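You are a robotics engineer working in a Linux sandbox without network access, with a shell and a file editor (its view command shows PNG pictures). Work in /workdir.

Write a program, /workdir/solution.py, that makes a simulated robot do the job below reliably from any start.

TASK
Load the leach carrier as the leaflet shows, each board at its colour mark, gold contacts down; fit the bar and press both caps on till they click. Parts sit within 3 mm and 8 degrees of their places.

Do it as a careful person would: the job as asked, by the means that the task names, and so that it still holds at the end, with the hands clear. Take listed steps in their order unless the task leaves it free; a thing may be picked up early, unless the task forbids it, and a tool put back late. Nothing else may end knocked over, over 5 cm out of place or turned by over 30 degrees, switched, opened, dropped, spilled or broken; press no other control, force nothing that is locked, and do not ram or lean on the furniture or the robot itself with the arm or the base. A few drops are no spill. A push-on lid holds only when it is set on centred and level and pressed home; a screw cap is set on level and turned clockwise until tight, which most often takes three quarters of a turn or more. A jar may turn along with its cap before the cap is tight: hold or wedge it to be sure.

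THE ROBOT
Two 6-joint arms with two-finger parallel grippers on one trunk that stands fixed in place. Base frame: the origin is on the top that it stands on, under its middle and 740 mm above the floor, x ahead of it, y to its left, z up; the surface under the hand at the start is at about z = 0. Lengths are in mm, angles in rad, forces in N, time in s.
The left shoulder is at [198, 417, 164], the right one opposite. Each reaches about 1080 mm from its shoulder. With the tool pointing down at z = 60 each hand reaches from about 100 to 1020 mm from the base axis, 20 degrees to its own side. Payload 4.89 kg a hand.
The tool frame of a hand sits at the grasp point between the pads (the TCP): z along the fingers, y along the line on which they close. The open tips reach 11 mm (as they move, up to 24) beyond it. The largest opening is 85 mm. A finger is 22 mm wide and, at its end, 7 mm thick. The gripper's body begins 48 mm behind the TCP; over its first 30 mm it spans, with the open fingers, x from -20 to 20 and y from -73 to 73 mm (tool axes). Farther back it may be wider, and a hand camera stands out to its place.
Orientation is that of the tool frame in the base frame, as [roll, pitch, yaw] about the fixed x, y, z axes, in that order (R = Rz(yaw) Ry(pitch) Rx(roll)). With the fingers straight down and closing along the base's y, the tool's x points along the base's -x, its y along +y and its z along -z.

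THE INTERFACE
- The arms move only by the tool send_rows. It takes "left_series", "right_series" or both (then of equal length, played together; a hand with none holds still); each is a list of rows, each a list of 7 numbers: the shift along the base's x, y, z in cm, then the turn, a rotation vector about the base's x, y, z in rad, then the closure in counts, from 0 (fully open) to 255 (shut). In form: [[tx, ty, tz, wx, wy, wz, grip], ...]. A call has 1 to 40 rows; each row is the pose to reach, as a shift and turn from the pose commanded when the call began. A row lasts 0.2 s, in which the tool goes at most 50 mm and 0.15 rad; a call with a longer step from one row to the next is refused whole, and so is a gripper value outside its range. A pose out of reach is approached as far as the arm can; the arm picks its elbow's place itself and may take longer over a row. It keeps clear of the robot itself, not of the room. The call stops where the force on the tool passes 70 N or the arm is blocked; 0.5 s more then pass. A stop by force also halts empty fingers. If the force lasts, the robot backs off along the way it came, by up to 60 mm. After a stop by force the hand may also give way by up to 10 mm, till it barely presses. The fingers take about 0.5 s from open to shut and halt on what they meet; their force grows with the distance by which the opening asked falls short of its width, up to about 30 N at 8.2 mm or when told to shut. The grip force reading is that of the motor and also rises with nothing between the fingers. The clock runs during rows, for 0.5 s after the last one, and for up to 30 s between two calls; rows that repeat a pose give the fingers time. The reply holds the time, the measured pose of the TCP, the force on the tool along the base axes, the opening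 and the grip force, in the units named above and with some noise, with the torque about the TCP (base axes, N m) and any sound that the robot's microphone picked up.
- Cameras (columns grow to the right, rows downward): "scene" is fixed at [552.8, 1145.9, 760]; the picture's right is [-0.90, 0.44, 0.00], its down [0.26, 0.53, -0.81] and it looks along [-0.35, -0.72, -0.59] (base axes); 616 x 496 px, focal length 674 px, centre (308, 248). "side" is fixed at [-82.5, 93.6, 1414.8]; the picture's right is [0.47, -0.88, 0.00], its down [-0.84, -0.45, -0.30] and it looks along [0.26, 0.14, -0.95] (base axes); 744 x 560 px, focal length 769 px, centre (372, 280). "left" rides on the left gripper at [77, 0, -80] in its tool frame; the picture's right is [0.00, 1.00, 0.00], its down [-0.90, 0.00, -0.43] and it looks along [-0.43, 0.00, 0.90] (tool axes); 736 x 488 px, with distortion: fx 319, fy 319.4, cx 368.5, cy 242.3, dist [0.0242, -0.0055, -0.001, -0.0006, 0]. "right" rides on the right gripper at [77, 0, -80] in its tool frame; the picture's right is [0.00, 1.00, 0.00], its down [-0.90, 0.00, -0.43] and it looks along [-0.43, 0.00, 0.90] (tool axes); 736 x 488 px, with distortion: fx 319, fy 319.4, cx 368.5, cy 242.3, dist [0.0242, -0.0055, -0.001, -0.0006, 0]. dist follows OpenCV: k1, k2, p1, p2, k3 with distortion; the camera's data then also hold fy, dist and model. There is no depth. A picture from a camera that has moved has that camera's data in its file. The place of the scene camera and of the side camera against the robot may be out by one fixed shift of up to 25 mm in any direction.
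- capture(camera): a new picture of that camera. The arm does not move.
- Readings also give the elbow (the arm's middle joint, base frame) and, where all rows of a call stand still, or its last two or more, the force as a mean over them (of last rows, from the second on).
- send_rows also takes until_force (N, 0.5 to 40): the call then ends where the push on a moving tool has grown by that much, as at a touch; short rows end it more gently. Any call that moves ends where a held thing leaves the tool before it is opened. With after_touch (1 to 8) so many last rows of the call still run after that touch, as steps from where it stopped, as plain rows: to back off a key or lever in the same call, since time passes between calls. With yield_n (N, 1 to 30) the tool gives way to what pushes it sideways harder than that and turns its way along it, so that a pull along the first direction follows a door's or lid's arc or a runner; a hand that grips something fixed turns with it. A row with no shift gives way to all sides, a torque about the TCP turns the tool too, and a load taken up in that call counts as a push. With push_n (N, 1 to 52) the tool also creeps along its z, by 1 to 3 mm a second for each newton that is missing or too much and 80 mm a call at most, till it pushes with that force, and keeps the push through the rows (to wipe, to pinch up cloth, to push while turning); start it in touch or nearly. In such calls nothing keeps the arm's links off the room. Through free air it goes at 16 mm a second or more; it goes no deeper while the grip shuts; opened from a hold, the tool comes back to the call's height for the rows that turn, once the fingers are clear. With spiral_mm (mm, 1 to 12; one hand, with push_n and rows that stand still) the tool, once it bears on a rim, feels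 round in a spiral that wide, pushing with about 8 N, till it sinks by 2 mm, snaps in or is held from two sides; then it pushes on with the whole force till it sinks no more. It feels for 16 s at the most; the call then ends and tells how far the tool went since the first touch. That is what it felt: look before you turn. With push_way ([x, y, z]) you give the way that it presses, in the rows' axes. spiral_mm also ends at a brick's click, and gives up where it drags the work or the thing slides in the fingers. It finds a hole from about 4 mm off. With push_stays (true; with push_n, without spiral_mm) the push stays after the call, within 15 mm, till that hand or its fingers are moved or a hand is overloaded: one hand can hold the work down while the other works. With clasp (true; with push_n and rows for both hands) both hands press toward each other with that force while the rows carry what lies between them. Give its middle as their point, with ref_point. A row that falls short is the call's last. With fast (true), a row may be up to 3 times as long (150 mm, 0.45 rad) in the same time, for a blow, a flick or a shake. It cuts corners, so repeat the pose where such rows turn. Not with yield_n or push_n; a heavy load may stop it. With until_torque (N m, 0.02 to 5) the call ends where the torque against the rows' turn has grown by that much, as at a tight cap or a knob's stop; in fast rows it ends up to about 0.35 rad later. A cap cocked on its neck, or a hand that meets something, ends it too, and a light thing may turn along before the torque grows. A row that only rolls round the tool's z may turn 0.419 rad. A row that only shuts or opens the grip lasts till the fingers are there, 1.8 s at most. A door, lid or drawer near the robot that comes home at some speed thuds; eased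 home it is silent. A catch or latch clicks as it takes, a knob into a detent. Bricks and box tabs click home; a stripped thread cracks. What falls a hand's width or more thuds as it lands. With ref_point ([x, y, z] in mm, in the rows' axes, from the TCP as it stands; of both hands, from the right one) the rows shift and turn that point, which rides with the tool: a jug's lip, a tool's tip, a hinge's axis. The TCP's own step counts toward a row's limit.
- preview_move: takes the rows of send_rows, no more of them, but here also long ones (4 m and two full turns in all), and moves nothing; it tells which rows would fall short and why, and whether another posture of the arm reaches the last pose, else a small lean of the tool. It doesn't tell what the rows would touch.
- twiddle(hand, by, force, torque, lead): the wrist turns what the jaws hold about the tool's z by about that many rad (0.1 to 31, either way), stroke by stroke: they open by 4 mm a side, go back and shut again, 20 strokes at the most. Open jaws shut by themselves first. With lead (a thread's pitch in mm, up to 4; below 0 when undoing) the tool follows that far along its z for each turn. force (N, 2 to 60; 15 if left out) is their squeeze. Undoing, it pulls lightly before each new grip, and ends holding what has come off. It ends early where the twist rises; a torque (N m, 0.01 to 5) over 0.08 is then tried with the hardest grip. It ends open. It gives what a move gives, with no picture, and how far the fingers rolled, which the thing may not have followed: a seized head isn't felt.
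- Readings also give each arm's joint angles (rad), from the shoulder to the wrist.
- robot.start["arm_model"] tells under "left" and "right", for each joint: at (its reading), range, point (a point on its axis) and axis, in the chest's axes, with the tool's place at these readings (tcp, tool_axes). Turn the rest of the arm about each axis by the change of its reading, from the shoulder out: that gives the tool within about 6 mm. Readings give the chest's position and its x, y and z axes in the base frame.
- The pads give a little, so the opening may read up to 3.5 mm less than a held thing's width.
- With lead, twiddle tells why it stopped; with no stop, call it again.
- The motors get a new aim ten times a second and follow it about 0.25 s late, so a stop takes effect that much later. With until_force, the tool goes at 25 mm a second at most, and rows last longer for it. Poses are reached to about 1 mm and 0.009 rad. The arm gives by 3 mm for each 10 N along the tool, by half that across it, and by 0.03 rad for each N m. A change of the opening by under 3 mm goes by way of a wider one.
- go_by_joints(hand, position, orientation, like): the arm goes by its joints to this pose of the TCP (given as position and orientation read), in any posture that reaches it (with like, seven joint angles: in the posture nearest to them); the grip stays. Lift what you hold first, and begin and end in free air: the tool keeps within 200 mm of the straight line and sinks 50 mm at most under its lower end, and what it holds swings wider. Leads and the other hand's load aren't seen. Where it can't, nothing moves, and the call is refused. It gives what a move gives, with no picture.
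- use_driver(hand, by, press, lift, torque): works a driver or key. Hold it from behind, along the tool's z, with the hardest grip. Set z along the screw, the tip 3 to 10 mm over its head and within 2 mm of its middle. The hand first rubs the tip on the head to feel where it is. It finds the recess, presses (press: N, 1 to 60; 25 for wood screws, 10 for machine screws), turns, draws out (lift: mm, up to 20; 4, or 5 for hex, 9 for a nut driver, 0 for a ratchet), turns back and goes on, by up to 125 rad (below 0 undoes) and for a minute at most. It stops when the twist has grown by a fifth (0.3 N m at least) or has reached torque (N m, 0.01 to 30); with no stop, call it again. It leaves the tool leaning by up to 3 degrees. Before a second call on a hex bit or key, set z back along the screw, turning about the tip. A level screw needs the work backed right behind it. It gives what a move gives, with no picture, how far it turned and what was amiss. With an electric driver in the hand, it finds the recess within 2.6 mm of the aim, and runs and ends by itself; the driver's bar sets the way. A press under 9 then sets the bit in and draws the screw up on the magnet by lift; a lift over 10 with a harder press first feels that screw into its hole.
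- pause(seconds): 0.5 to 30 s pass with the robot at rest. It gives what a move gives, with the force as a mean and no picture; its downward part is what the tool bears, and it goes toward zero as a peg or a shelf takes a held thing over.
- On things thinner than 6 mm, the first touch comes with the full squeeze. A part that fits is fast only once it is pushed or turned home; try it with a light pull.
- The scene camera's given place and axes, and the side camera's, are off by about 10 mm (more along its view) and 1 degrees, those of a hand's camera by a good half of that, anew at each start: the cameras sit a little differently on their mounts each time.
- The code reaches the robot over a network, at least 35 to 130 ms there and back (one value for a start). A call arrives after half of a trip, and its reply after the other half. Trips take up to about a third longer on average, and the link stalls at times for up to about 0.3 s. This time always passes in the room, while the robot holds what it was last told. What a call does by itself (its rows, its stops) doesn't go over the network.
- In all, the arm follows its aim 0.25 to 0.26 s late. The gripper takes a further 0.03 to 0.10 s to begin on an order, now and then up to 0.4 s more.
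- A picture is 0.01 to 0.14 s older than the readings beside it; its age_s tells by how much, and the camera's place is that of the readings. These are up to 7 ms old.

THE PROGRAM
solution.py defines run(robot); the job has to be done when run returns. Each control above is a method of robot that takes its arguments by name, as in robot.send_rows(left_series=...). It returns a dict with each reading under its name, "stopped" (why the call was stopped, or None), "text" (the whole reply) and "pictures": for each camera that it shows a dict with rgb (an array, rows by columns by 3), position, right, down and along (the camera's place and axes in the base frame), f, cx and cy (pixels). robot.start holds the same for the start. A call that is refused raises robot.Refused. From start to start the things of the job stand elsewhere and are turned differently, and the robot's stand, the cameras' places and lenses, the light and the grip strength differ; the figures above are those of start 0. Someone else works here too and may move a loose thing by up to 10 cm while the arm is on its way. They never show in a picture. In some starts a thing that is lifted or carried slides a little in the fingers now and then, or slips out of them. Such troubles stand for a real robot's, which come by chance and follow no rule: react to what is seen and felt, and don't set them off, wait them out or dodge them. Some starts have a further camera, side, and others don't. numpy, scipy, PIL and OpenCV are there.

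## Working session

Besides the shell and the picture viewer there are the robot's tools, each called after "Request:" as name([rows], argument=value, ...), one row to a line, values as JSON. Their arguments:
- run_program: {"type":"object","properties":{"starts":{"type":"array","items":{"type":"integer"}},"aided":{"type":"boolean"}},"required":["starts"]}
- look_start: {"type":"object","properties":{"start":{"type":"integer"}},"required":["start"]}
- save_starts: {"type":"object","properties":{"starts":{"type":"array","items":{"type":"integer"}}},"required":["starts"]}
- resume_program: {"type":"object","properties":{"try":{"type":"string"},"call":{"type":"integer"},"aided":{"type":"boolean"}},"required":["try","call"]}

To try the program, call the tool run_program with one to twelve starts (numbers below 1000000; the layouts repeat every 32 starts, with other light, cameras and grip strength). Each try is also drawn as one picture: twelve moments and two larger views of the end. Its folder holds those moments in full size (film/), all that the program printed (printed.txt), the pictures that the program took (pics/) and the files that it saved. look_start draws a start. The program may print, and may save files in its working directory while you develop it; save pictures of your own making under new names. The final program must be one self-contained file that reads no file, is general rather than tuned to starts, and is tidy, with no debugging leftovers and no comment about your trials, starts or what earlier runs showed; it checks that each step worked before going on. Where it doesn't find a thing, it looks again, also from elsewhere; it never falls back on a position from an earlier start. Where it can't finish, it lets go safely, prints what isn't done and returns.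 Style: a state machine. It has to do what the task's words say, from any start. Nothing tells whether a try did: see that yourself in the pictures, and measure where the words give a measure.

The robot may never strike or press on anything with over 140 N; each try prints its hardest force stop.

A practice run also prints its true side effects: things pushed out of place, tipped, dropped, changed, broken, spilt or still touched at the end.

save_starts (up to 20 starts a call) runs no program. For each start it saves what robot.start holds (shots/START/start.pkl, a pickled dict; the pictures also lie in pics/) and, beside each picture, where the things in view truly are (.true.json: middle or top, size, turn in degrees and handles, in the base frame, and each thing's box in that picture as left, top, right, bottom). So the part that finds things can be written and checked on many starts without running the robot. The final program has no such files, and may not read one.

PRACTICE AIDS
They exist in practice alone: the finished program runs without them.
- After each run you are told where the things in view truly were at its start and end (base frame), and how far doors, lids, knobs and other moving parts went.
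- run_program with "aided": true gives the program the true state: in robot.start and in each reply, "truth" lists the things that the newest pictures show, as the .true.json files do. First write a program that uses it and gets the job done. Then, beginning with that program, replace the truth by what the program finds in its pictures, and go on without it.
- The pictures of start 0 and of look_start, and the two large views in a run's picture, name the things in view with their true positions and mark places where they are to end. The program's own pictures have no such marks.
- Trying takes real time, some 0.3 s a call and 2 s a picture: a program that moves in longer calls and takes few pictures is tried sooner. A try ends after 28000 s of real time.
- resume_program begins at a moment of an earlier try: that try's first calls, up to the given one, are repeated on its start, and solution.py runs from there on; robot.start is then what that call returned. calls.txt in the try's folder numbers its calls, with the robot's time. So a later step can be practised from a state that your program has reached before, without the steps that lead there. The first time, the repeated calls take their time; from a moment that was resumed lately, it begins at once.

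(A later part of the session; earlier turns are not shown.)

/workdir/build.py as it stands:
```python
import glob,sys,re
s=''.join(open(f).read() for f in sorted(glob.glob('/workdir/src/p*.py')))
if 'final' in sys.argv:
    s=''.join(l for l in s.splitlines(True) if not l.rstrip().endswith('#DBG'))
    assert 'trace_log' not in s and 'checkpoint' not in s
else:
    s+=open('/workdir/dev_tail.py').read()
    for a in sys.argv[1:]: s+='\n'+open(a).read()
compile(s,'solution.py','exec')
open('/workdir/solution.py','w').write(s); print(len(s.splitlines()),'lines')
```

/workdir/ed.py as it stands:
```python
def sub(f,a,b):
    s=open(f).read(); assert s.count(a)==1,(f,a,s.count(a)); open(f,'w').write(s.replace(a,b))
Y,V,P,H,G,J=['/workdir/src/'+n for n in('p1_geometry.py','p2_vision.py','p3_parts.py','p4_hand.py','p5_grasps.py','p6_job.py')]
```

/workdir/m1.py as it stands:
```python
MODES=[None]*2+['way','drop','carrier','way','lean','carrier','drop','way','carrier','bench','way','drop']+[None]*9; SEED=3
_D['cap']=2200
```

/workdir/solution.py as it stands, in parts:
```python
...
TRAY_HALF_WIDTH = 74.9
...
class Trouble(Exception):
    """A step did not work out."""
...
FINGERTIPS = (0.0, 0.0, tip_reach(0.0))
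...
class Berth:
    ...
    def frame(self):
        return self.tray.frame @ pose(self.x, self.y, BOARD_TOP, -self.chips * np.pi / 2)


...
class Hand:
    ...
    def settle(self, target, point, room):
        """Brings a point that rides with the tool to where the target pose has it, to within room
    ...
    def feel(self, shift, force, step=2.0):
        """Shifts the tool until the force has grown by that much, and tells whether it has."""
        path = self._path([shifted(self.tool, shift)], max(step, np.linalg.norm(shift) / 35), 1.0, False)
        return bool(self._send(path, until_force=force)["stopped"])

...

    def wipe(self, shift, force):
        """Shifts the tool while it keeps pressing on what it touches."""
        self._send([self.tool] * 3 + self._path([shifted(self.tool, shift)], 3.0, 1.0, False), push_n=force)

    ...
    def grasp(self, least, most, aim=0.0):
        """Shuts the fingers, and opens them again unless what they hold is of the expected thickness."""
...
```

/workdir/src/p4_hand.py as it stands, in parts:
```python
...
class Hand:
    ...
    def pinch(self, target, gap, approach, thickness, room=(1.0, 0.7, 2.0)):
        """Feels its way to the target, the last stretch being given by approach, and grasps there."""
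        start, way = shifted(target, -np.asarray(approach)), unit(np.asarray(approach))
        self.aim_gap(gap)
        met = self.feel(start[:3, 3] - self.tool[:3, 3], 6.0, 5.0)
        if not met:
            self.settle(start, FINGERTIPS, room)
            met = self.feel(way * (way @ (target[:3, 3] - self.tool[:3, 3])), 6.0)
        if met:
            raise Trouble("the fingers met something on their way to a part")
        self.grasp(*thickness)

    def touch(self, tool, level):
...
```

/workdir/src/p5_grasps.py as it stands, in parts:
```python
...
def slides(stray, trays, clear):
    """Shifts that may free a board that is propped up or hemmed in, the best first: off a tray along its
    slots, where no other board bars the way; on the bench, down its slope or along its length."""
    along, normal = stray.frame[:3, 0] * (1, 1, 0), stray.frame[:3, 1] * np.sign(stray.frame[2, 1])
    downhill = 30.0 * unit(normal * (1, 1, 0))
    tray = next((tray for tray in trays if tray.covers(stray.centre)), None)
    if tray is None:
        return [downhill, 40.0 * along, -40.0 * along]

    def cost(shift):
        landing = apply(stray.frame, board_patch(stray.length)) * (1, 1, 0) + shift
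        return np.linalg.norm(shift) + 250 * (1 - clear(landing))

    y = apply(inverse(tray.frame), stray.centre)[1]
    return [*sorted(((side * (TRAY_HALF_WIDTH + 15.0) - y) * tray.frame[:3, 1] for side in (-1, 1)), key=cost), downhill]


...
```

```bash
cd /workdir && for r in 046_start133 046_start117 044_start27; do grep -n "TROUBLE PICK_BOARD Trouble" -B11 runs/$r/log.txt | cut -c1-170; done; grep -n "TROUBLE RIGHT" -B10 runs/046_start133/log.txt | cut -c1-170 | head -24
```

```text
278-  293.4 PLAN left green [351. 283.] -> -60.0 0.0 cost 0.1 grasp [0. 0. 8.] -0.0
279-  293.4 == PICK_BOARD after call 188
280-  297.9 #190  mv l 19 [353.3, 283.1, 106.6] F [0.1, 0.7, -0.5] [0.0, 0.03, -0.02] gap 29.9 0.0   
281-  297.9 #191 PIC 33 left ['pick_board', 'run']
282-  297.9 TRUE pick [0.1 0.5 0. ] 0
283-  297.9 top edge 1.0 [0.4 0. ]
284-  297.9 top end 1.0
285-  299.3 #192  mv l 4 [349.0, 281.0, 65.7] F [0.1, 0.2, -0.5] [0.01, -0.05, -0.03] gap 6.0 0.1   
286-  300.7 #193  mv l 4 [350.3, 284.3, 67.0] F [0.3, 0.4, 0.0] [0.02, -0.01, 0.0] gap 6.0 0.2   
287-  300.7 settled 2 [-0.12  0.66  0.  ] [-3.6  6.   0.2]
288-  302.3 #194  mv l 11 [350.8, 286.1, 61.6] F [0.8, 0.5, 2.4] [-0.01, 0.0, 0.02] gap 6.0 0.0 {'until_force': 6.0} stopped in row 5 (left hand): the force on the tool c
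289:  302.3 TROUBLE PICK_BOARD Trouble('the fingers met something on their way to a part')
524-  499.8 PLAN left blue [317. 419.] -> 0.0 35.9 cost 0.3 grasp [0. 0. 8.] -0.0
525-  499.8 == PICK_BOARD after call 340
526-  502.7 #342  mv l 10 [316.6, 417.0, 107.1] F [0.9, 0.5, -0.6] [0.01, -0.02, -0.05] gap 30.1 0.0   
527-  502.7 #343 PIC 55 left ['pick_board', 'run']
528-  502.7 TRUE pick [ 1.7 -0.6  0. ] 0
529-  502.7 top edge 1.0 [-0.6 -0.6]
530-  502.7 top end 3.0
531-  504.2 #344  mv l 4 [313.8, 418.4, 66.6] F [0.7, -0.1, -0.5] [0.04, -0.02, 0.03] gap 6.1 0.1   
532-  505.6 #345  mv l 4 [313.8, 420.6, 66.3] F [0.3, -1.4, 0.6] [0.01, 0.01, -0.03] gap 6.1 0.1   
533-  505.6 settled 2 [ 0.09  0.57 -0.7 ] [-0.6 -2.  -3.1]
534-  507.6 #346  mv l 11 [314.0, 422.5, 61.7] F [-0.2, 0.9, 1.2] [0.0, -0.06, 0.01] gap 6.1 0.0 {'until_force': 6.0} stopped in row 6 (left hand): the force on the tool 
535:  507.6 TROUBLE PICK_BOARD Trouble('the fingers met something on their way to a part')
1083- 1159.5 PLAN right blue [ 278. -209.] -> 20.0 -35.9 cost 0.2 grasp [0. 0. 8.] -0.0
1084- 1159.5 == PICK_BOARD after call 764
1085- 1163.7 #766  mv r 17 [278.4, -209.4, 105.5] F [0.2, 0.6, 0.2] [0.02, 0.01, -0.02] gap 29.9 0.1   
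1086- 1163.7 #767 PIC 134 right ['pick_board', 'run']
1087- 1163.7 TRUE pick [1.3 1.3 0. ] 0
1088- 1163.7 top edge 1.0 [0.6 1. ]
1089- 1163.7 top end 5.25
1090- 1165.2 #768  mv r 4 [274.3, -215.0, 67.0] F [1.0, -0.3, -0.2] [0.01, -0.01, -0.04] gap 6.1 0.1   
1091- 1166.6 #769  mv r 4 [274.2, -211.9, 67.9] F [-0.1, 0.2, -0.4] [-0.02, -0.02, -0.02] gap 6.1 0.1   
1092- 1166.6 settled 2 [0.13 0.6  0.9 ] [ 1.6 -3.   0.9]
1093- 1168.3 #770  mv r 11 [274.1, -209.5, 61.8] F [-0.8, -0.3, 1.8] [-0.03, -0.03, -0.01] gap 6.1 0.1 {'until_force': 6.0} stopped in row 6 (right hand): the force on th
1094: 1168.3 TROUBLE PICK_BOARD Trouble('the fingers met something on their way to a part')
568-  551.2 == RIGHT_STRAY after call 382
569-  556.1 #385  mv l 16 [401.2, 312.7, 118.0] F [-0.3, -0.1, -0.1] [0.02, 0.02, -0.02] gap 29.9 0.0   
570-  556.1 #386 PIC 65 left ['right_stray', 'run']
571-  556.1 top edge 1.0 [ 0.2 -0.2]
572-  556.1 top end 0.25
573-  557.7 #387  mv l 5 [401.7, 310.9, 65.2] F [-0.7, 0.7, -0.3] [0.01, -0.01, 0.0] gap 14.2 0.0   
574-  557.7 settled 1 [ 0.94  0.01 -1.8 ] [3.6 2.  2.4]
575-  559.1 #388  mv l 4 [401.8, 310.4, 60.6] F [0.1, 0.2, -0.3] [-0.01, 0.0, 0.01] gap 14.2 0.1 {'until_force': 6.0}  
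576-  560.4 #389  mv l 3 [402.1, 310.5, 61.6] F [-0.3, -1.1, 3.3] [0.01, 0.0, -0.03] gap 0.0 32.8   
577-  561.8 #390  mv l 3 [402.2, 310.3, 61.0] F [-0.1, -0.9, 2.0] [-0.06, 0.05, 0.05] gap 14.1 0.0   
578:  561.8 TROUBLE RIGHT_STRAY Trouble('the fingers missed a part')
--
599-  588.8 #410  mv l 16 [401.8, 310.6, 116.9] F [0.2, 0.0, -0.6] [-0.02, -0.02, 0.0] gap 29.6 0.1   
600-  588.8 #411 PIC 71 left ['right_stray', 'run']
601-  588.8 top edge 1.0 [0.2 0.2]
602-  588.8 top end 0.0
603-  590.4 #412  mv l 5 [404.0, 308.6, 66.0] F [-0.2, 0.2, 0.3] [-0.03, 0.01, 0.0] gap 13.9 0.0   
604-  591.8 #413  mv l 4 [400.9, 311.0, 66.8] F [0.5, 0.5, 0.0] [0.03, 0.02, -0.02] gap 13.9 0.0   
605-  591.8 settled 2 [-0.83 -0.04 -0.2 ] [ 0.4 -2.   0.4]
606-  593.3 #414  mv l 5 [399.6, 312.8, 60.9] F [-0.1, 0.8, 0.9] [-0.03, 0.0, 0.01] gap 13.9 0.0 {'until_force': 6.0}  
607-  594.7 #415  mv l 3 [400.0, 312.8, 61.5] F [0.6, 0.0, 2.9] [0.0, 0.01, -0.01] gap 0.2 34.6   
608-  596.0 #416  mv l 3 [400.0, 312.5, 60.5] F [-0.7, -0.2, 0.2] [-0.01, 0.0, 0.0] gap 13.8 0.1   
609:  596.0 TROUBLE RIGHT_STRAY Trouble('the fingers missed a part')
```

```bash
cd /workdir && python3 - <<'E'
from ed import *
sub(H,'''        met = self.feel(start[:3, 3] - self.tool[:3, 3], 6.0, 5.0)
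        if not met:
            self.settle(start, FINGERTIPS, room)
            met = self.feel(way * (way @ (target[:3, 3] - self.tool[:3, 3])), 6.0)
        if met:
            raise Trouble("the fingers met something on their way to a part")
        self.grasp(*thickness)
''','''        self.advance(start[:3, 3] - self.tool[:3, 3], 5.0)
        self.settle(start, FINGERTIPS, room)
        for _ in range(3):
            left = way @ (target[:3, 3] - self.tool[:3, 3])
            if left > 1.2:
                self.advance(left * way, 2.0)
        self.grasp(*thickness)
''')
sub(H,'''    def wipe(self, shift, force):''','''    def advance(self, shift, step):
        """Shifts the tool through what should be free air."""
        if self.feel(shift, 6.0, step):
            raise Trouble("the fingers met something on their way to a part")

    def wipe(self, shift, force):''')
sub(G,'''    return [*sorted(((side * (TRAY_HALF_WIDTH + 15.0) - y) * tray.frame[:3, 1] for side in (-1, 1)), key=cost), downhill]
''','''    outward = [(side * (TRAY_HALF_WIDTH + 15.0) - y) * tray.frame[:3, 1] for side in (-1, 1)]
    return [*sorted(outward, key=cost), downhill]
''')
E
python3 build.py final && awk 'length>120{print FNR": "length}' solution.py; python3 build.py e6.py m1.py
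```

```text
2520 lines
2677 lines
```

Request:
run_program(starts=[126,139,146,153,165,190], aided=true)

```text
start 126: the program ran to its end; ended at 3521 s after 2200 calls; force stops 0; side effects: tb pink tube1 b was pushed out of place; tb blue tube1 a was pushed out of place; tb pink tube1 a was pushed out of place; tb pink tube1 was pushed out of place; lc knob2 is still touched; picture: runs/047_start126/film.png
truly, at the start (base frame, mm): leach carrier middle [218.0, 181.0, 29.0], turned 24.0 degrees; green desktop board middle [319.0, 432.0, 23.0], turned 8.0 degrees; green desktop board middle [331.0, 345.0, 23.0], turned 8.0 degrees; green desktop board middle [320.0, -48.0, 23.0], turned -7.0 degrees; yellow divider middle [328.0, 367.0, 23.0], turned 8.0 degrees; blue laptop board middle [286.0, 405.0, 23.0], turned 8.0 degrees; blue laptop board middle [357.0, 415.0, 23.0], turned 8.0 degrees; blue laptop board middle [287.0, -22.0, 23.0], turned -7.0 degrees; blue laptop board middle [359.0, -30.0, 23.0], turned -7.0 degrees; blue laptop board middle [277.0, -110.0, 23.0], turned -7.0 degrees; blue laptop board middle [349.0, -118.0, 23.0], turned -7.0 degrees; yellow divider middle [318.0, -70.0, 23.0], turned -7.0 degrees; red desktop board middle [316.0, 454.0, 23.0], turned 8.0 degrees; red desktop board middle [325.0, 389.0, 23.0], turned 8.0 degrees; red desktop board middle [315.0, -92.0, 23.0], turned -7.0 degrees; grey clamp bar middle [442.0, 117.0, 24.0], turned -85.0 degrees
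truly, at the end (base frame, mm): leach carrier middle [256.0, -158.0, 29.0], turned 2.0 degrees; green desktop board middle [176.0, -160.0, 23.0], turned 92.0 degrees; green desktop board middle [156.0, -161.0, 23.0], turned 92.0 degrees; green desktop board middle [196.0, -159.0, 23.0], turned 92.0 degrees; yellow divider middle [294.0, -157.0, 23.0], turned 92.0 degrees; blue laptop board middle [277.0, -194.0, 23.0], turned 92.0 degrees; blue laptop board middle [236.0, -194.0, 23.0], turned 92.0 degrees; blue laptop board middle [235.0, -122.0, 23.0], turned 92.0 degrees; blue laptop board middle [257.0, -193.0, 23.0], turned 92.0 degrees; blue laptop board middle [274.0, -122.0, 23.0], turned 92.0 degrees; blue laptop board middle [253.0, -122.0, 23.0], turned 92.0 degrees; yellow divider middle [216.0, -159.0, 23.0], turned -88.0 degrees; red desktop board middle [355.0, -154.0, 23.0], turned 92.0 degrees; red desktop board middle [316.0, -157.0, 23.0], turned 92.0 degrees; red desktop board middle [336.0, -156.0, 23.0], turned 92.0 degrees; grey clamp bar middle [256.0, -157.0, 63.0], turned 2.0 degrees
PICK_BOARD: a part slipped out of the fingers
PICK_BOARD: a part slipped out of the fingers
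LIFT_STRAY: the fingers met something beside a fallen board
LIFT_STRAY: the fingers met something beside a fallen board
LIFT_STRAY: the fingers met something beside a fallen board
LIFT_STRAY: the fingers met something beside a fallen board
LIFT_STRAY: the fingers met something beside a fallen board
LIFT_STRAY: the fingers met something beside a fallen board
PICK_BOARD: a part slipped out of the fingers
PICK_BOARD: a part slipped out of the fingers
PICK_BOARD: a part slipped out of the fingers
PICK_BOARD: a part slipped out of the fingers
PICK_BOARD: a part slipped out of the fingers
PICK_BOARD: a part slipped out of the fingers
PICK_BOARD: a part slipped out of the fingers
PICK_BOARD: a part slipped out of the fingers
PICK_BOARD: a part slipped out of the fingers
PICK_BOARD: a part slipped out of the fingers
FIT_CAP: no hand reaches a part
FIT_CAP: no hand reaches a part
FIT_CAP: no hand reaches a part
FIT_CAP: no hand reaches a part
FIT_CAP: no hand reaches a part
FIT_CAP: no hand reaches a part
ution.py", line 2633, in run
    try: _run(_Proxy(robot))
         ~~~~^^^^^^^^^^^^^^^
  File "solution.py", line 2552, in run
    state = getattr(job, state.name.lower())()
  File "solution.py", line 2467, in fit_cap
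    tool = self.easiest(self.cap_seats(self.post), [hand])
  File "solution.py", line 1779, in easiest
    if self.use(hand).route(tool):
       ~~~~~~~~~~~~~~~~~~~~^^^^^^
  File "solution.py", line 1309, in route
    if self.can_pass([*rise, *detour, *fall, target], unwind=True):
       ~~~~~~~~~~~~~^^^^^^^^^^^^^^^^^^^^^^^^^^^^^^^^^^^^^^^^^^^^^^
  File "solution.py", line 1298, in can_pass
    reply = self.robot.preview_move(**self._rows(self._path(stops, 150.0, 0.7, unwind)))
  File "solution.py", line 2573, in call
    if _D['n'] > _D.get('cap', 1600): raise SystemError('call cap')
                                      ^^^^^^^^^^^^^^^^^^^^^^^^^^^^^
SystemError: call cap

calls 2201 pics 359 real 2655

start 139: the program ran to its end; ended at 859 s after 594 calls; force stops 0; side effects: none; picture: runs/047_start139/film.png
truly, at the start (base frame, mm): leach carrier middle [227.0, 126.0, 29.0], turned -166.0 degrees; green desktop board middle [324.0, 374.0, 23.0], turned 2.0 degrees; green desktop board middle [327.0, 286.0, 23.0], turned 2.0 degrees; green desktop board middle [241.0, -100.0, 23.0], turned -24.0 degrees; yellow divider middle [326.0, 308.0, 23.0], turned 2.0 degrees; blue laptop board middle [288.0, 351.0, 23.0], turned 2.0 degrees; blue laptop board middle [360.0, 353.0, 23.0], turned 2.0 degrees; blue laptop board middle [217.0, -66.0, 23.0], turned -24.0 degrees; blue laptop board middle [283.0, -94.0, 23.0], turned -24.0 degrees; blue laptop board middle [182.0, -146.0, 23.0], turned -24.0 degrees; blue laptop board middle [248.0, -175.0, 23.0], turned -24.0 degrees; yellow divider middle [232.0, -120.0, 23.0], turned -24.0 degrees; red desktop board middle [323.0, 396.0, 23.0], turned 2.0 degrees; red desktop board middle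 [325.0, 330.0, 23.0], turned 2.0 degrees; red desktop board middle [224.0, -140.0, 23.0], turned -24.0 degrees; grey clamp bar middle [460.0, 96.0, 24.0], turned -89.0 degrees
truly, at the end (base frame, mm): leach carrier middle [226.0, 126.0, 29.0], turned -166.0 degrees; green desktop board middle [283.0, 141.0, 23.0], turned -76.0 degrees; green desktop board middle [304.0, 146.0, 23.0], turned -76.0 degrees; green desktop board middle [324.0, 149.0, 23.0], turned -76.0 degrees; yellow divider middle [187.0, 116.0, 23.0], turned -76.0 degrees; blue laptop board middle [235.0, 91.0, 27.0], turned -77.0 degrees; blue laptop board middle [216.0, 87.0, 23.0], turned -76.0 degrees; blue laptop board middle [198.0, 157.0, 23.0], turned -76.0 degrees; blue laptop board middle [254.0, 96.0, 23.0], turned -76.0 degrees; blue laptop board middle [237.0, 166.0, 23.0], turned -76.0 degrees; blue laptop board middle [218.0, 162.0, 23.0], turned -76.0 degrees; yellow divider middle [266.0, 136.0, 23.0], turned -76.0 degrees; red desktop board middle [148.0, 107.0, 23.0], turned -76.0 degrees; red desktop board middle [168.0, 112.0, 23.0], turned -76.0 degrees; red desktop board middle [129.0, 102.0, 23.0], turned -76.0 degrees; grey clamp bar middle [226.0, 126.0, 63.0], turned 13.0 degrees
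PICK_BOARD: a part slipped out of the fingers
PICK_BOARD: a part slipped out of the fingers
PICK_BAR: a part slipped out of the fingers
The carrier is loaded and closed.
calls 594 pics 89 real 562

start 146: the program ran to its end; ended at 1447 s after 907 calls; force stops 0; side effects: none; picture: runs/047_start146/film.png
truly, at the start (base frame, mm): leach carrier middle [343.0, 181.0, 29.0], turned -93.0 degrees; green desktop board middle [305.0, 484.0, 23.0], turned -12.0 degrees; green desktop board middle [287.0, 398.0, 23.0], turned -12.0 degrees; green desktop board middle [282.0, -66.0, 23.0], turned -5.0 degrees; yellow divider middle [292.0, 419.0, 23.0], turned -12.0 degrees; blue laptop board middle [265.0, 469.0, 23.0], turned -12.0 degrees; blue laptop board middle [336.0, 455.0, 23.0], turned -12.0 degrees; blue laptop board middle [248.0, -41.0, 23.0], turned -5.0 degrees; blue laptop board middle [319.0, -47.0, 23.0], turned -5.0 degrees; blue laptop board middle [240.0, -129.0, 23.0], turned -5.0 degrees; blue laptop board middle [312.0, -135.0, 23.0], turned -5.0 degrees; yellow divider middle [280.0, -88.0, 23.0], turned -5.0 degrees; red desktop board middle [310.0, 505.0, 23.0], turned -12.0 degrees; red desktop board middle [296.0, 441.0, 23.0], turned -12.0 degrees; red desktop board middle [278.0, -110.0, 23.0], turned -5.0 degrees; grey clamp bar middle [472.0, 246.0, 24.0], turned -93.0 degrees
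truly, at the end (base frame, mm): leach carrier middle [343.0, 181.0, 29.0], turned -93.0 degrees; green desktop board middle [347.0, 261.0, 23.0], turned -3.0 degrees; green desktop board middle [347.0, 281.0, 23.0], turned -3.0 degrees; green desktop board middle [346.0, 241.0, 23.0], turned -2.0 degrees; yellow divider middle [344.0, 221.0, 23.0], turned -3.0 degrees; blue laptop board middle [377.0, 160.0, 23.0], turned -3.0 degrees; blue laptop board middle [379.0, 201.0, 23.0], turned -3.0 degrees; blue laptop board middle [306.0, 163.0, 23.0], turned -3.0 degrees; blue laptop board middle [379.0, 179.0, 23.0], turned -2.0 degrees; blue laptop board middle [307.0, 203.0, 23.0], turned -3.0 degrees; blue laptop board middle [307.0, 183.0, 23.0], turned -3.0 degrees; yellow divider middle [341.0, 141.0, 23.0], turned -3.0 degrees; red desktop board middle [341.0, 121.0, 23.0], turned -3.0 degrees; red desktop board middle [337.0, 82.0, 23.0], turned -3.0 degrees; red desktop board middle [338.0, 101.0, 23.0], turned -3.0 degrees; grey clamp bar middle [342.0, 180.0, 63.0], turned -93.0 degrees
PICK_BOARD: a part slipped out of the fingers
PINCH_STRAY: a part slipped out of the fingers
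PICK_BOARD: a part slipped out of the fingers
PICK_BOARD: a part slipped out of the fingers
PICK_BOARD: a part slipped out of the fingers
PICK_BOARD: a part slipped out of the fingers
The carrier is loaded and closed.
calls 907 pics 145 real 935

start 153: the program ran to its end; ended at 2255 s after 1442 calls; force stops 0; side effects: none; picture: runs/047_start153/film.png
truly, at the start (base frame, mm): leach carrier middle [272.0, 97.0, 29.0], turned 173.0 degrees; green desktop board middle [250.0, 409.0, 23.0], turned -21.0 degrees; green desktop board middle [219.0, 326.0, 23.0], turned -21.0 degrees; green desktop board middle [317.0, -112.0, 23.0], turned -6.0 degrees; yellow divider middle [227.0, 347.0, 23.0], turned -21.0 degrees; blue laptop board middle [209.0, 401.0, 23.0], turned -21.0 degrees; blue laptop board middle [276.0, 375.0, 23.0], turned -21.0 degrees; blue laptop board middle [284.0, -86.0, 23.0], turned -6.0 degrees; blue laptop board middle [356.0, -94.0, 23.0], turned -6.0 degrees; blue laptop board middle [274.0, -174.0, 23.0], turned -6.0 degrees; blue laptop board middle [346.0, -182.0, 23.0], turned -6.0 degrees; yellow divider middle [315.0, -134.0, 23.0], turned -6.0 degrees; red desktop board middle [258.0, 429.0, 23.0], turned -21.0 degrees; red desktop board middle [235.0, 368.0, 23.0], turned -21.0 degrees; red desktop board middle [312.0, -156.0, 23.0], turned -6.0 degrees; grey clamp bar middle [457.0, 129.0, 24.0], turned -91.0 degrees
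truly, at the end (base frame, mm): leach carrier middle [275.0, 94.0, 29.0], turned 174.0 degrees; green desktop board middle [335.0, 87.0, 23.0], turned -96.0 degrees; green desktop board middle [355.0, 85.0, 23.0], turned -96.0 degrees; green desktop board middle [374.0, 84.0, 23.0], turned -96.0 degrees; yellow divider middle [314.0, 91.0, 23.0], turned 84.0 degrees; blue laptop board middle [290.0, 57.0, 23.0], turned 84.0 degrees; blue laptop board middle [298.0, 129.0, 23.0], turned -96.0 degrees; blue laptop board middle [271.0, 59.0, 23.0], turned -96.0 degrees; blue laptop board middle [251.0, 60.0, 23.0], turned -96.0 degrees; blue laptop board middle [259.0, 133.0, 23.0], turned -96.0 degrees; blue laptop board middle [279.0, 129.0, 23.0], turned -96.0 degrees; yellow divider middle [235.0, 98.0, 23.0], turned -96.0 degrees; red desktop board middle [215.0, 101.0, 23.0], turned -96.0 degrees; red desktop board middle [195.0, 103.0, 23.0], turned -96.0 degrees; red desktop board middle [175.0, 104.0, 23.0], turned -96.0 degrees; grey clamp bar middle [275.0, 94.0, 63.0], turned -6.0 degrees
PICK_BOARD: a part slipped out of the fingers
PICK_BOARD: a part slipped out of the fingers
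PICK_BOARD: a part slipped out of the fingers
PICK_BOARD: a part slipped out of the fingers
PICK_BOARD: a part slipped out of the fingers
LIFT_STRAY: a part slipped out of the fingers
PICK_BOARD: a part slipped out of the fingers
PICK_BOARD: a part slipped out of the fingers
PICK_BOARD: a part slipped out of the fingers
PICK_BOARD: a part slipped out of the fingers
PICK_BOARD: a part slipped out of the fingers
PICK_BOARD: a part slipped out of the fingers
LIFT_STRAY: the fingers met something beside a fallen board
PICK_BOARD: a part slipped out of the fingers
PICK_BOARD: a part slipped out of the fingers
The carrier is loaded and closed.
calls 1442 pics 233 real 1506

start 165: the program ran to its end; ended at 2392 s after 1453 calls; force stops 0; side effects: none; picture: runs/047_start165/film.png
truly, at the start (base frame, mm): leach carrier middle [193.0, 133.0, 29.0], turned -176.0 degrees; green desktop board middle [389.0, 363.0, 23.0], turned -25.0 degrees; green desktop board middle [352.0, 284.0, 23.0], turned -25.0 degrees; green desktop board middle [355.0, -33.0, 23.0], turned -5.0 degrees; yellow divider middle [361.0, 304.0, 23.0], turned -25.0 degrees; blue laptop board middle [347.0, 359.0, 23.0], turned -25.0 degrees; blue laptop board middle [412.0, 328.0, 23.0], turned -25.0 degrees; blue laptop board middle [321.0, -8.0, 23.0], turned -5.0 degrees; blue laptop board middle [393.0, -14.0, 23.0], turned -5.0 degrees; blue laptop board middle [314.0, -96.0, 23.0], turned -5.0 degrees; blue laptop board middle [386.0, -102.0, 23.0], turned -5.0 degrees; yellow divider middle [353.0, -55.0, 23.0], turned -5.0 degrees; red desktop board middle [398.0, 383.0, 23.0], turned -25.0 degrees; red desktop board middle [370.0, 323.0, 23.0], turned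 -25.0 degrees; red desktop board middle [352.0, -77.0, 23.0], turned -5.0 degrees; grey clamp bar middle [492.0, 59.0, 24.0], turned 82.0 degrees
truly, at the end (base frame, mm): leach carrier middle [196.0, 234.0, 29.0], turned 179.0 degrees; green desktop board middle [256.0, 232.0, 23.0], turned -92.0 degrees; green desktop board middle [296.0, 230.0, 23.0], turned -91.0 degrees; green desktop board middle [276.0, 232.0, 23.0], turned -92.0 degrees; yellow divider middle [237.0, 232.0, 23.0], turned 89.0 degrees; blue laptop board middle [217.0, 270.0, 23.0], turned -91.0 degrees; blue laptop board middle [175.0, 198.0, 23.0], turned -91.0 degrees; blue laptop board middle [200.0, 137.0, 25.0], turned -94.0 degrees; blue laptop board middle [187.0, 74.0, 1.0], turned -135.0 degrees; blue laptop board middle [314.0, -95.0, 23.0], turned -5.0 degrees; blue laptop board middle [210.0, 54.0, 1.0], turned -135.0 degrees; yellow divider middle [156.0, 234.0, 23.0], turned 89.0 degrees; red desktop board middle [415.0, 403.0, 23.0], turned -29.0 degrees; red desktop board middle [382.0, 344.0, 23.0], turned -29.0 degrees; red desktop board middle [351.0, -76.0, 23.0], turned -5.0 degrees; grey clamp bar middle [492.0, 59.0, 24.0], turned 82.0 degrees
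PICK_BOARD: a part slipped out of the fingers
PICK_BOARD: a part slipped out of the fingers
PICK_BOARD: a part slipped out of the fingers
PICK_BOARD: a part slipped out of the fingers
INSERT_BOARD: a part slipped out of the fingers
PICK_BOARD: a part slipped out of the fingers
PICK_BOARD: a part slipped out of the fingers
PICK_BOARD: a part slipped out of the fingers
PICK_BOARD: a part slipped out of the fingers
RIGHT_STRAY: the fingers missed a part
RIGHT_STRAY: the fingers missed a part
RIGHT_STRAY: the fingers missed a part
RIGHT_STRAY: the fingers missed a part
RIGHT_STRAY: the fingers missed a part
RIGHT_STRAY: the fingers missed a part
RIGHT_STRAY: the fingers met something on their way to a part
RIGHT_STRAY: the fingers missed a part
RIGHT_STRAY: the fingers missed a part
RIGHT_STRAY: the fingers missed a part
Not done: 4 blue board(s), 3 red board(s), the bar, 2 cap(s)
calls 1453 pics 277 real 1576

start 190: the program ran to its end; ended at 2178 s after 1305 calls; force stops 0; side effects: none; picture: runs/047_start190/film.png
truly, at the start (base frame, mm): leach carrier middle [218.0, 181.0, 29.0], turned 24.0 degrees; green desktop board middle [319.0, 432.0, 23.0], turned 8.0 degrees; green desktop board middle [331.0, 345.0, 23.0], turned 8.0 degrees; green desktop board middle [320.0, -48.0, 23.0], turned -7.0 degrees; yellow divider middle [328.0, 367.0, 23.0], turned 8.0 degrees; blue laptop board middle [286.0, 405.0, 23.0], turned 8.0 degrees; blue laptop board middle [357.0, 415.0, 23.0], turned 8.0 degrees; blue laptop board middle [287.0, -22.0, 23.0], turned -7.0 degrees; blue laptop board middle [359.0, -30.0, 23.0], turned -7.0 degrees; blue laptop board middle [277.0, -110.0, 23.0], turned -7.0 degrees; blue laptop board middle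 [349.0, -118.0, 23.0], turned -7.0 degrees; yellow divider middle [318.0, -70.0, 23.0], turned -7.0 degrees; red desktop board middle [316.0, 454.0, 23.0], turned 8.0 degrees; red desktop board middle [325.0, 389.0, 23.0], turned 8.0 degrees; red desktop board middle [315.0, -92.0, 23.0], turned -7.0 degrees; grey clamp bar middle [442.0, 117.0, 24.0], turned -85.0 degrees
truly, at the end (base frame, mm): leach carrier middle [218.0, 181.0, 29.0], turned 23.0 degrees; green desktop board middle [162.0, 157.0, 23.0], turned 113.0 degrees; green desktop board middle [144.0, 149.0, 23.0], turned 113.0 degrees; green desktop board middle [126.0, 140.0, 23.0], turned 113.0 degrees; yellow divider middle [253.0, 196.0, 23.0], turned 113.0 degrees; blue laptop board middle [250.0, 155.0, 23.0], turned 113.0 degrees; blue laptop board middle [221.0, 222.0, 23.0], turned 113.0 degrees; blue laptop board middle [214.0, 139.0, 23.0], turned 113.0 degrees; blue laptop board middle [231.0, 148.0, 23.0], turned 113.0 degrees; blue laptop board middle [185.0, 205.0, 23.0], turned 113.0 degrees; blue laptop board middle [203.0, 214.0, 23.0], turned 113.0 degrees; yellow divider middle [181.0, 165.0, 23.0], turned -67.0 degrees; red desktop board middle [290.0, 211.0, 23.0], turned 113.0 degrees; red desktop board middle [272.0, 205.0, 23.0], turned 114.0 degrees; red desktop board middle [309.0, 221.0, 23.0], turned 113.0 degrees; grey clamp bar middle [219.0, 180.0, 63.0], turned 23.0 degrees
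PICK_BOARD: a part slipped out of the fingers
PICK_BOARD: a part slipped out of the fingers
PICK_BOARD: a part slipped out of the fingers
PICK_BOARD: a part slipped out of the fingers
PICK_BOARD: a part slipped out of the fingers
LIFT_STRAY: a part slipped out of the fingers
PICK_BOARD: a part slipped out of the fingers
PICK_BOARD: a part slipped out of the fingers
PICK_BOARD: a part slipped out of the fingers
PICK_BOARD: a part slipped out of the fingers
PICK_BOARD: a part slipped out of the fingers
PICK_BOARD: a part slipped out of the fingers
PICK_BOARD: a part slipped out of the fingers
The carrier is loaded and closed.
calls 1305 pics 227 real 1431
```

```bash
cd /workdir; ls; wc -l src/*.py; cat rc.py | head -50
```

```text
ba.py
build.py
dev_tail.py
devlib.py
e1.py
e10.py
e11.py
e12.py
e2.py
e3.py
e4.py
e5.py
e6.py
e7.py
e8.py
e9.py
ed.py
edge.pkl
exp.py
geo.py
lg.py
m1.py
m2.py
m3.py
meas.py
meas2.py
meas3.py
meas4.py
mont.py
off.py
pics
r1.py
rc.py
res.py
runs
shots
show.py
slides.py
slips.py
sm.py
solution.py
src
src_old19
src_old36
src_old41
src_old43
src_old45
start0
summ.py
survey.py
survey2.py
t1.py
t10.py
t11.py
t12.py
t13.py
t14.py
t15.py
t16.sh
t17.py
t18.py
t19.py
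t2.py
t20.py
t21.py
t22.py
t23.py
t24.py
t25.py
t26.py
t27.py
t28.py
t29.py
t3.py
t30.py
t31.py
t32.py
t33.py
t34.py
t35.py
t4.py
t5.py
t6.py
t7.py
t8.py
t9.py
top.py
truths.json
v
vw.py
x1.npy
   306 src/p1_geometry.py
   362 src/p2_vision.py
   501 src/p3_parts.py
   284 src/p4_hand.py
   196 src/p5_grasps.py
   908 src/p6_job.py
  2557 total
import sys,glob,re
r,s=sys.argv[1].split(':'); t0=float(sys.argv[2]) if len(sys.argv)>2 else 0; t1=float(sys.argv[3]) if len(sys.argv)>3 else 1e9
L=open(f'runs/{int(r):03d}_start{s}/log.txt').read().splitlines(); pic=''
for l in L:
    w=l.split()
    try: t=float(w[0])
    except: continue
    if not t0<=t<=t1: continue
    if 'PIC' in w: pic=w[3]
    if w[1]=='==' and (re.search('STRAY|RESEAT|GIVE|_BAR|SET_',w[2]) and w[2]!='FIND_STRAY'): print('\n',w[0],w[2],'#'+w[-1],end=' ')
    elif w[1]=='EMULATE': print('\n*',' '.join(w),end=' ')
    elif w[1]=='stray': print(f'\n    p{pic}',re.sub(r'\.\d?(?=[ \]])','',' '.join(w[2:])),end=' ')
    elif w[1] in('T','DRAG','HANDOVER','gold'): print(' '.join(w[1:]).replace('.0','').replace(',',''),end=' | ')
    elif w[1]=='TROUBLE' : print('!!',w[2][:4],' '.join(w[3:])[8:40],end=' ')
print()
```

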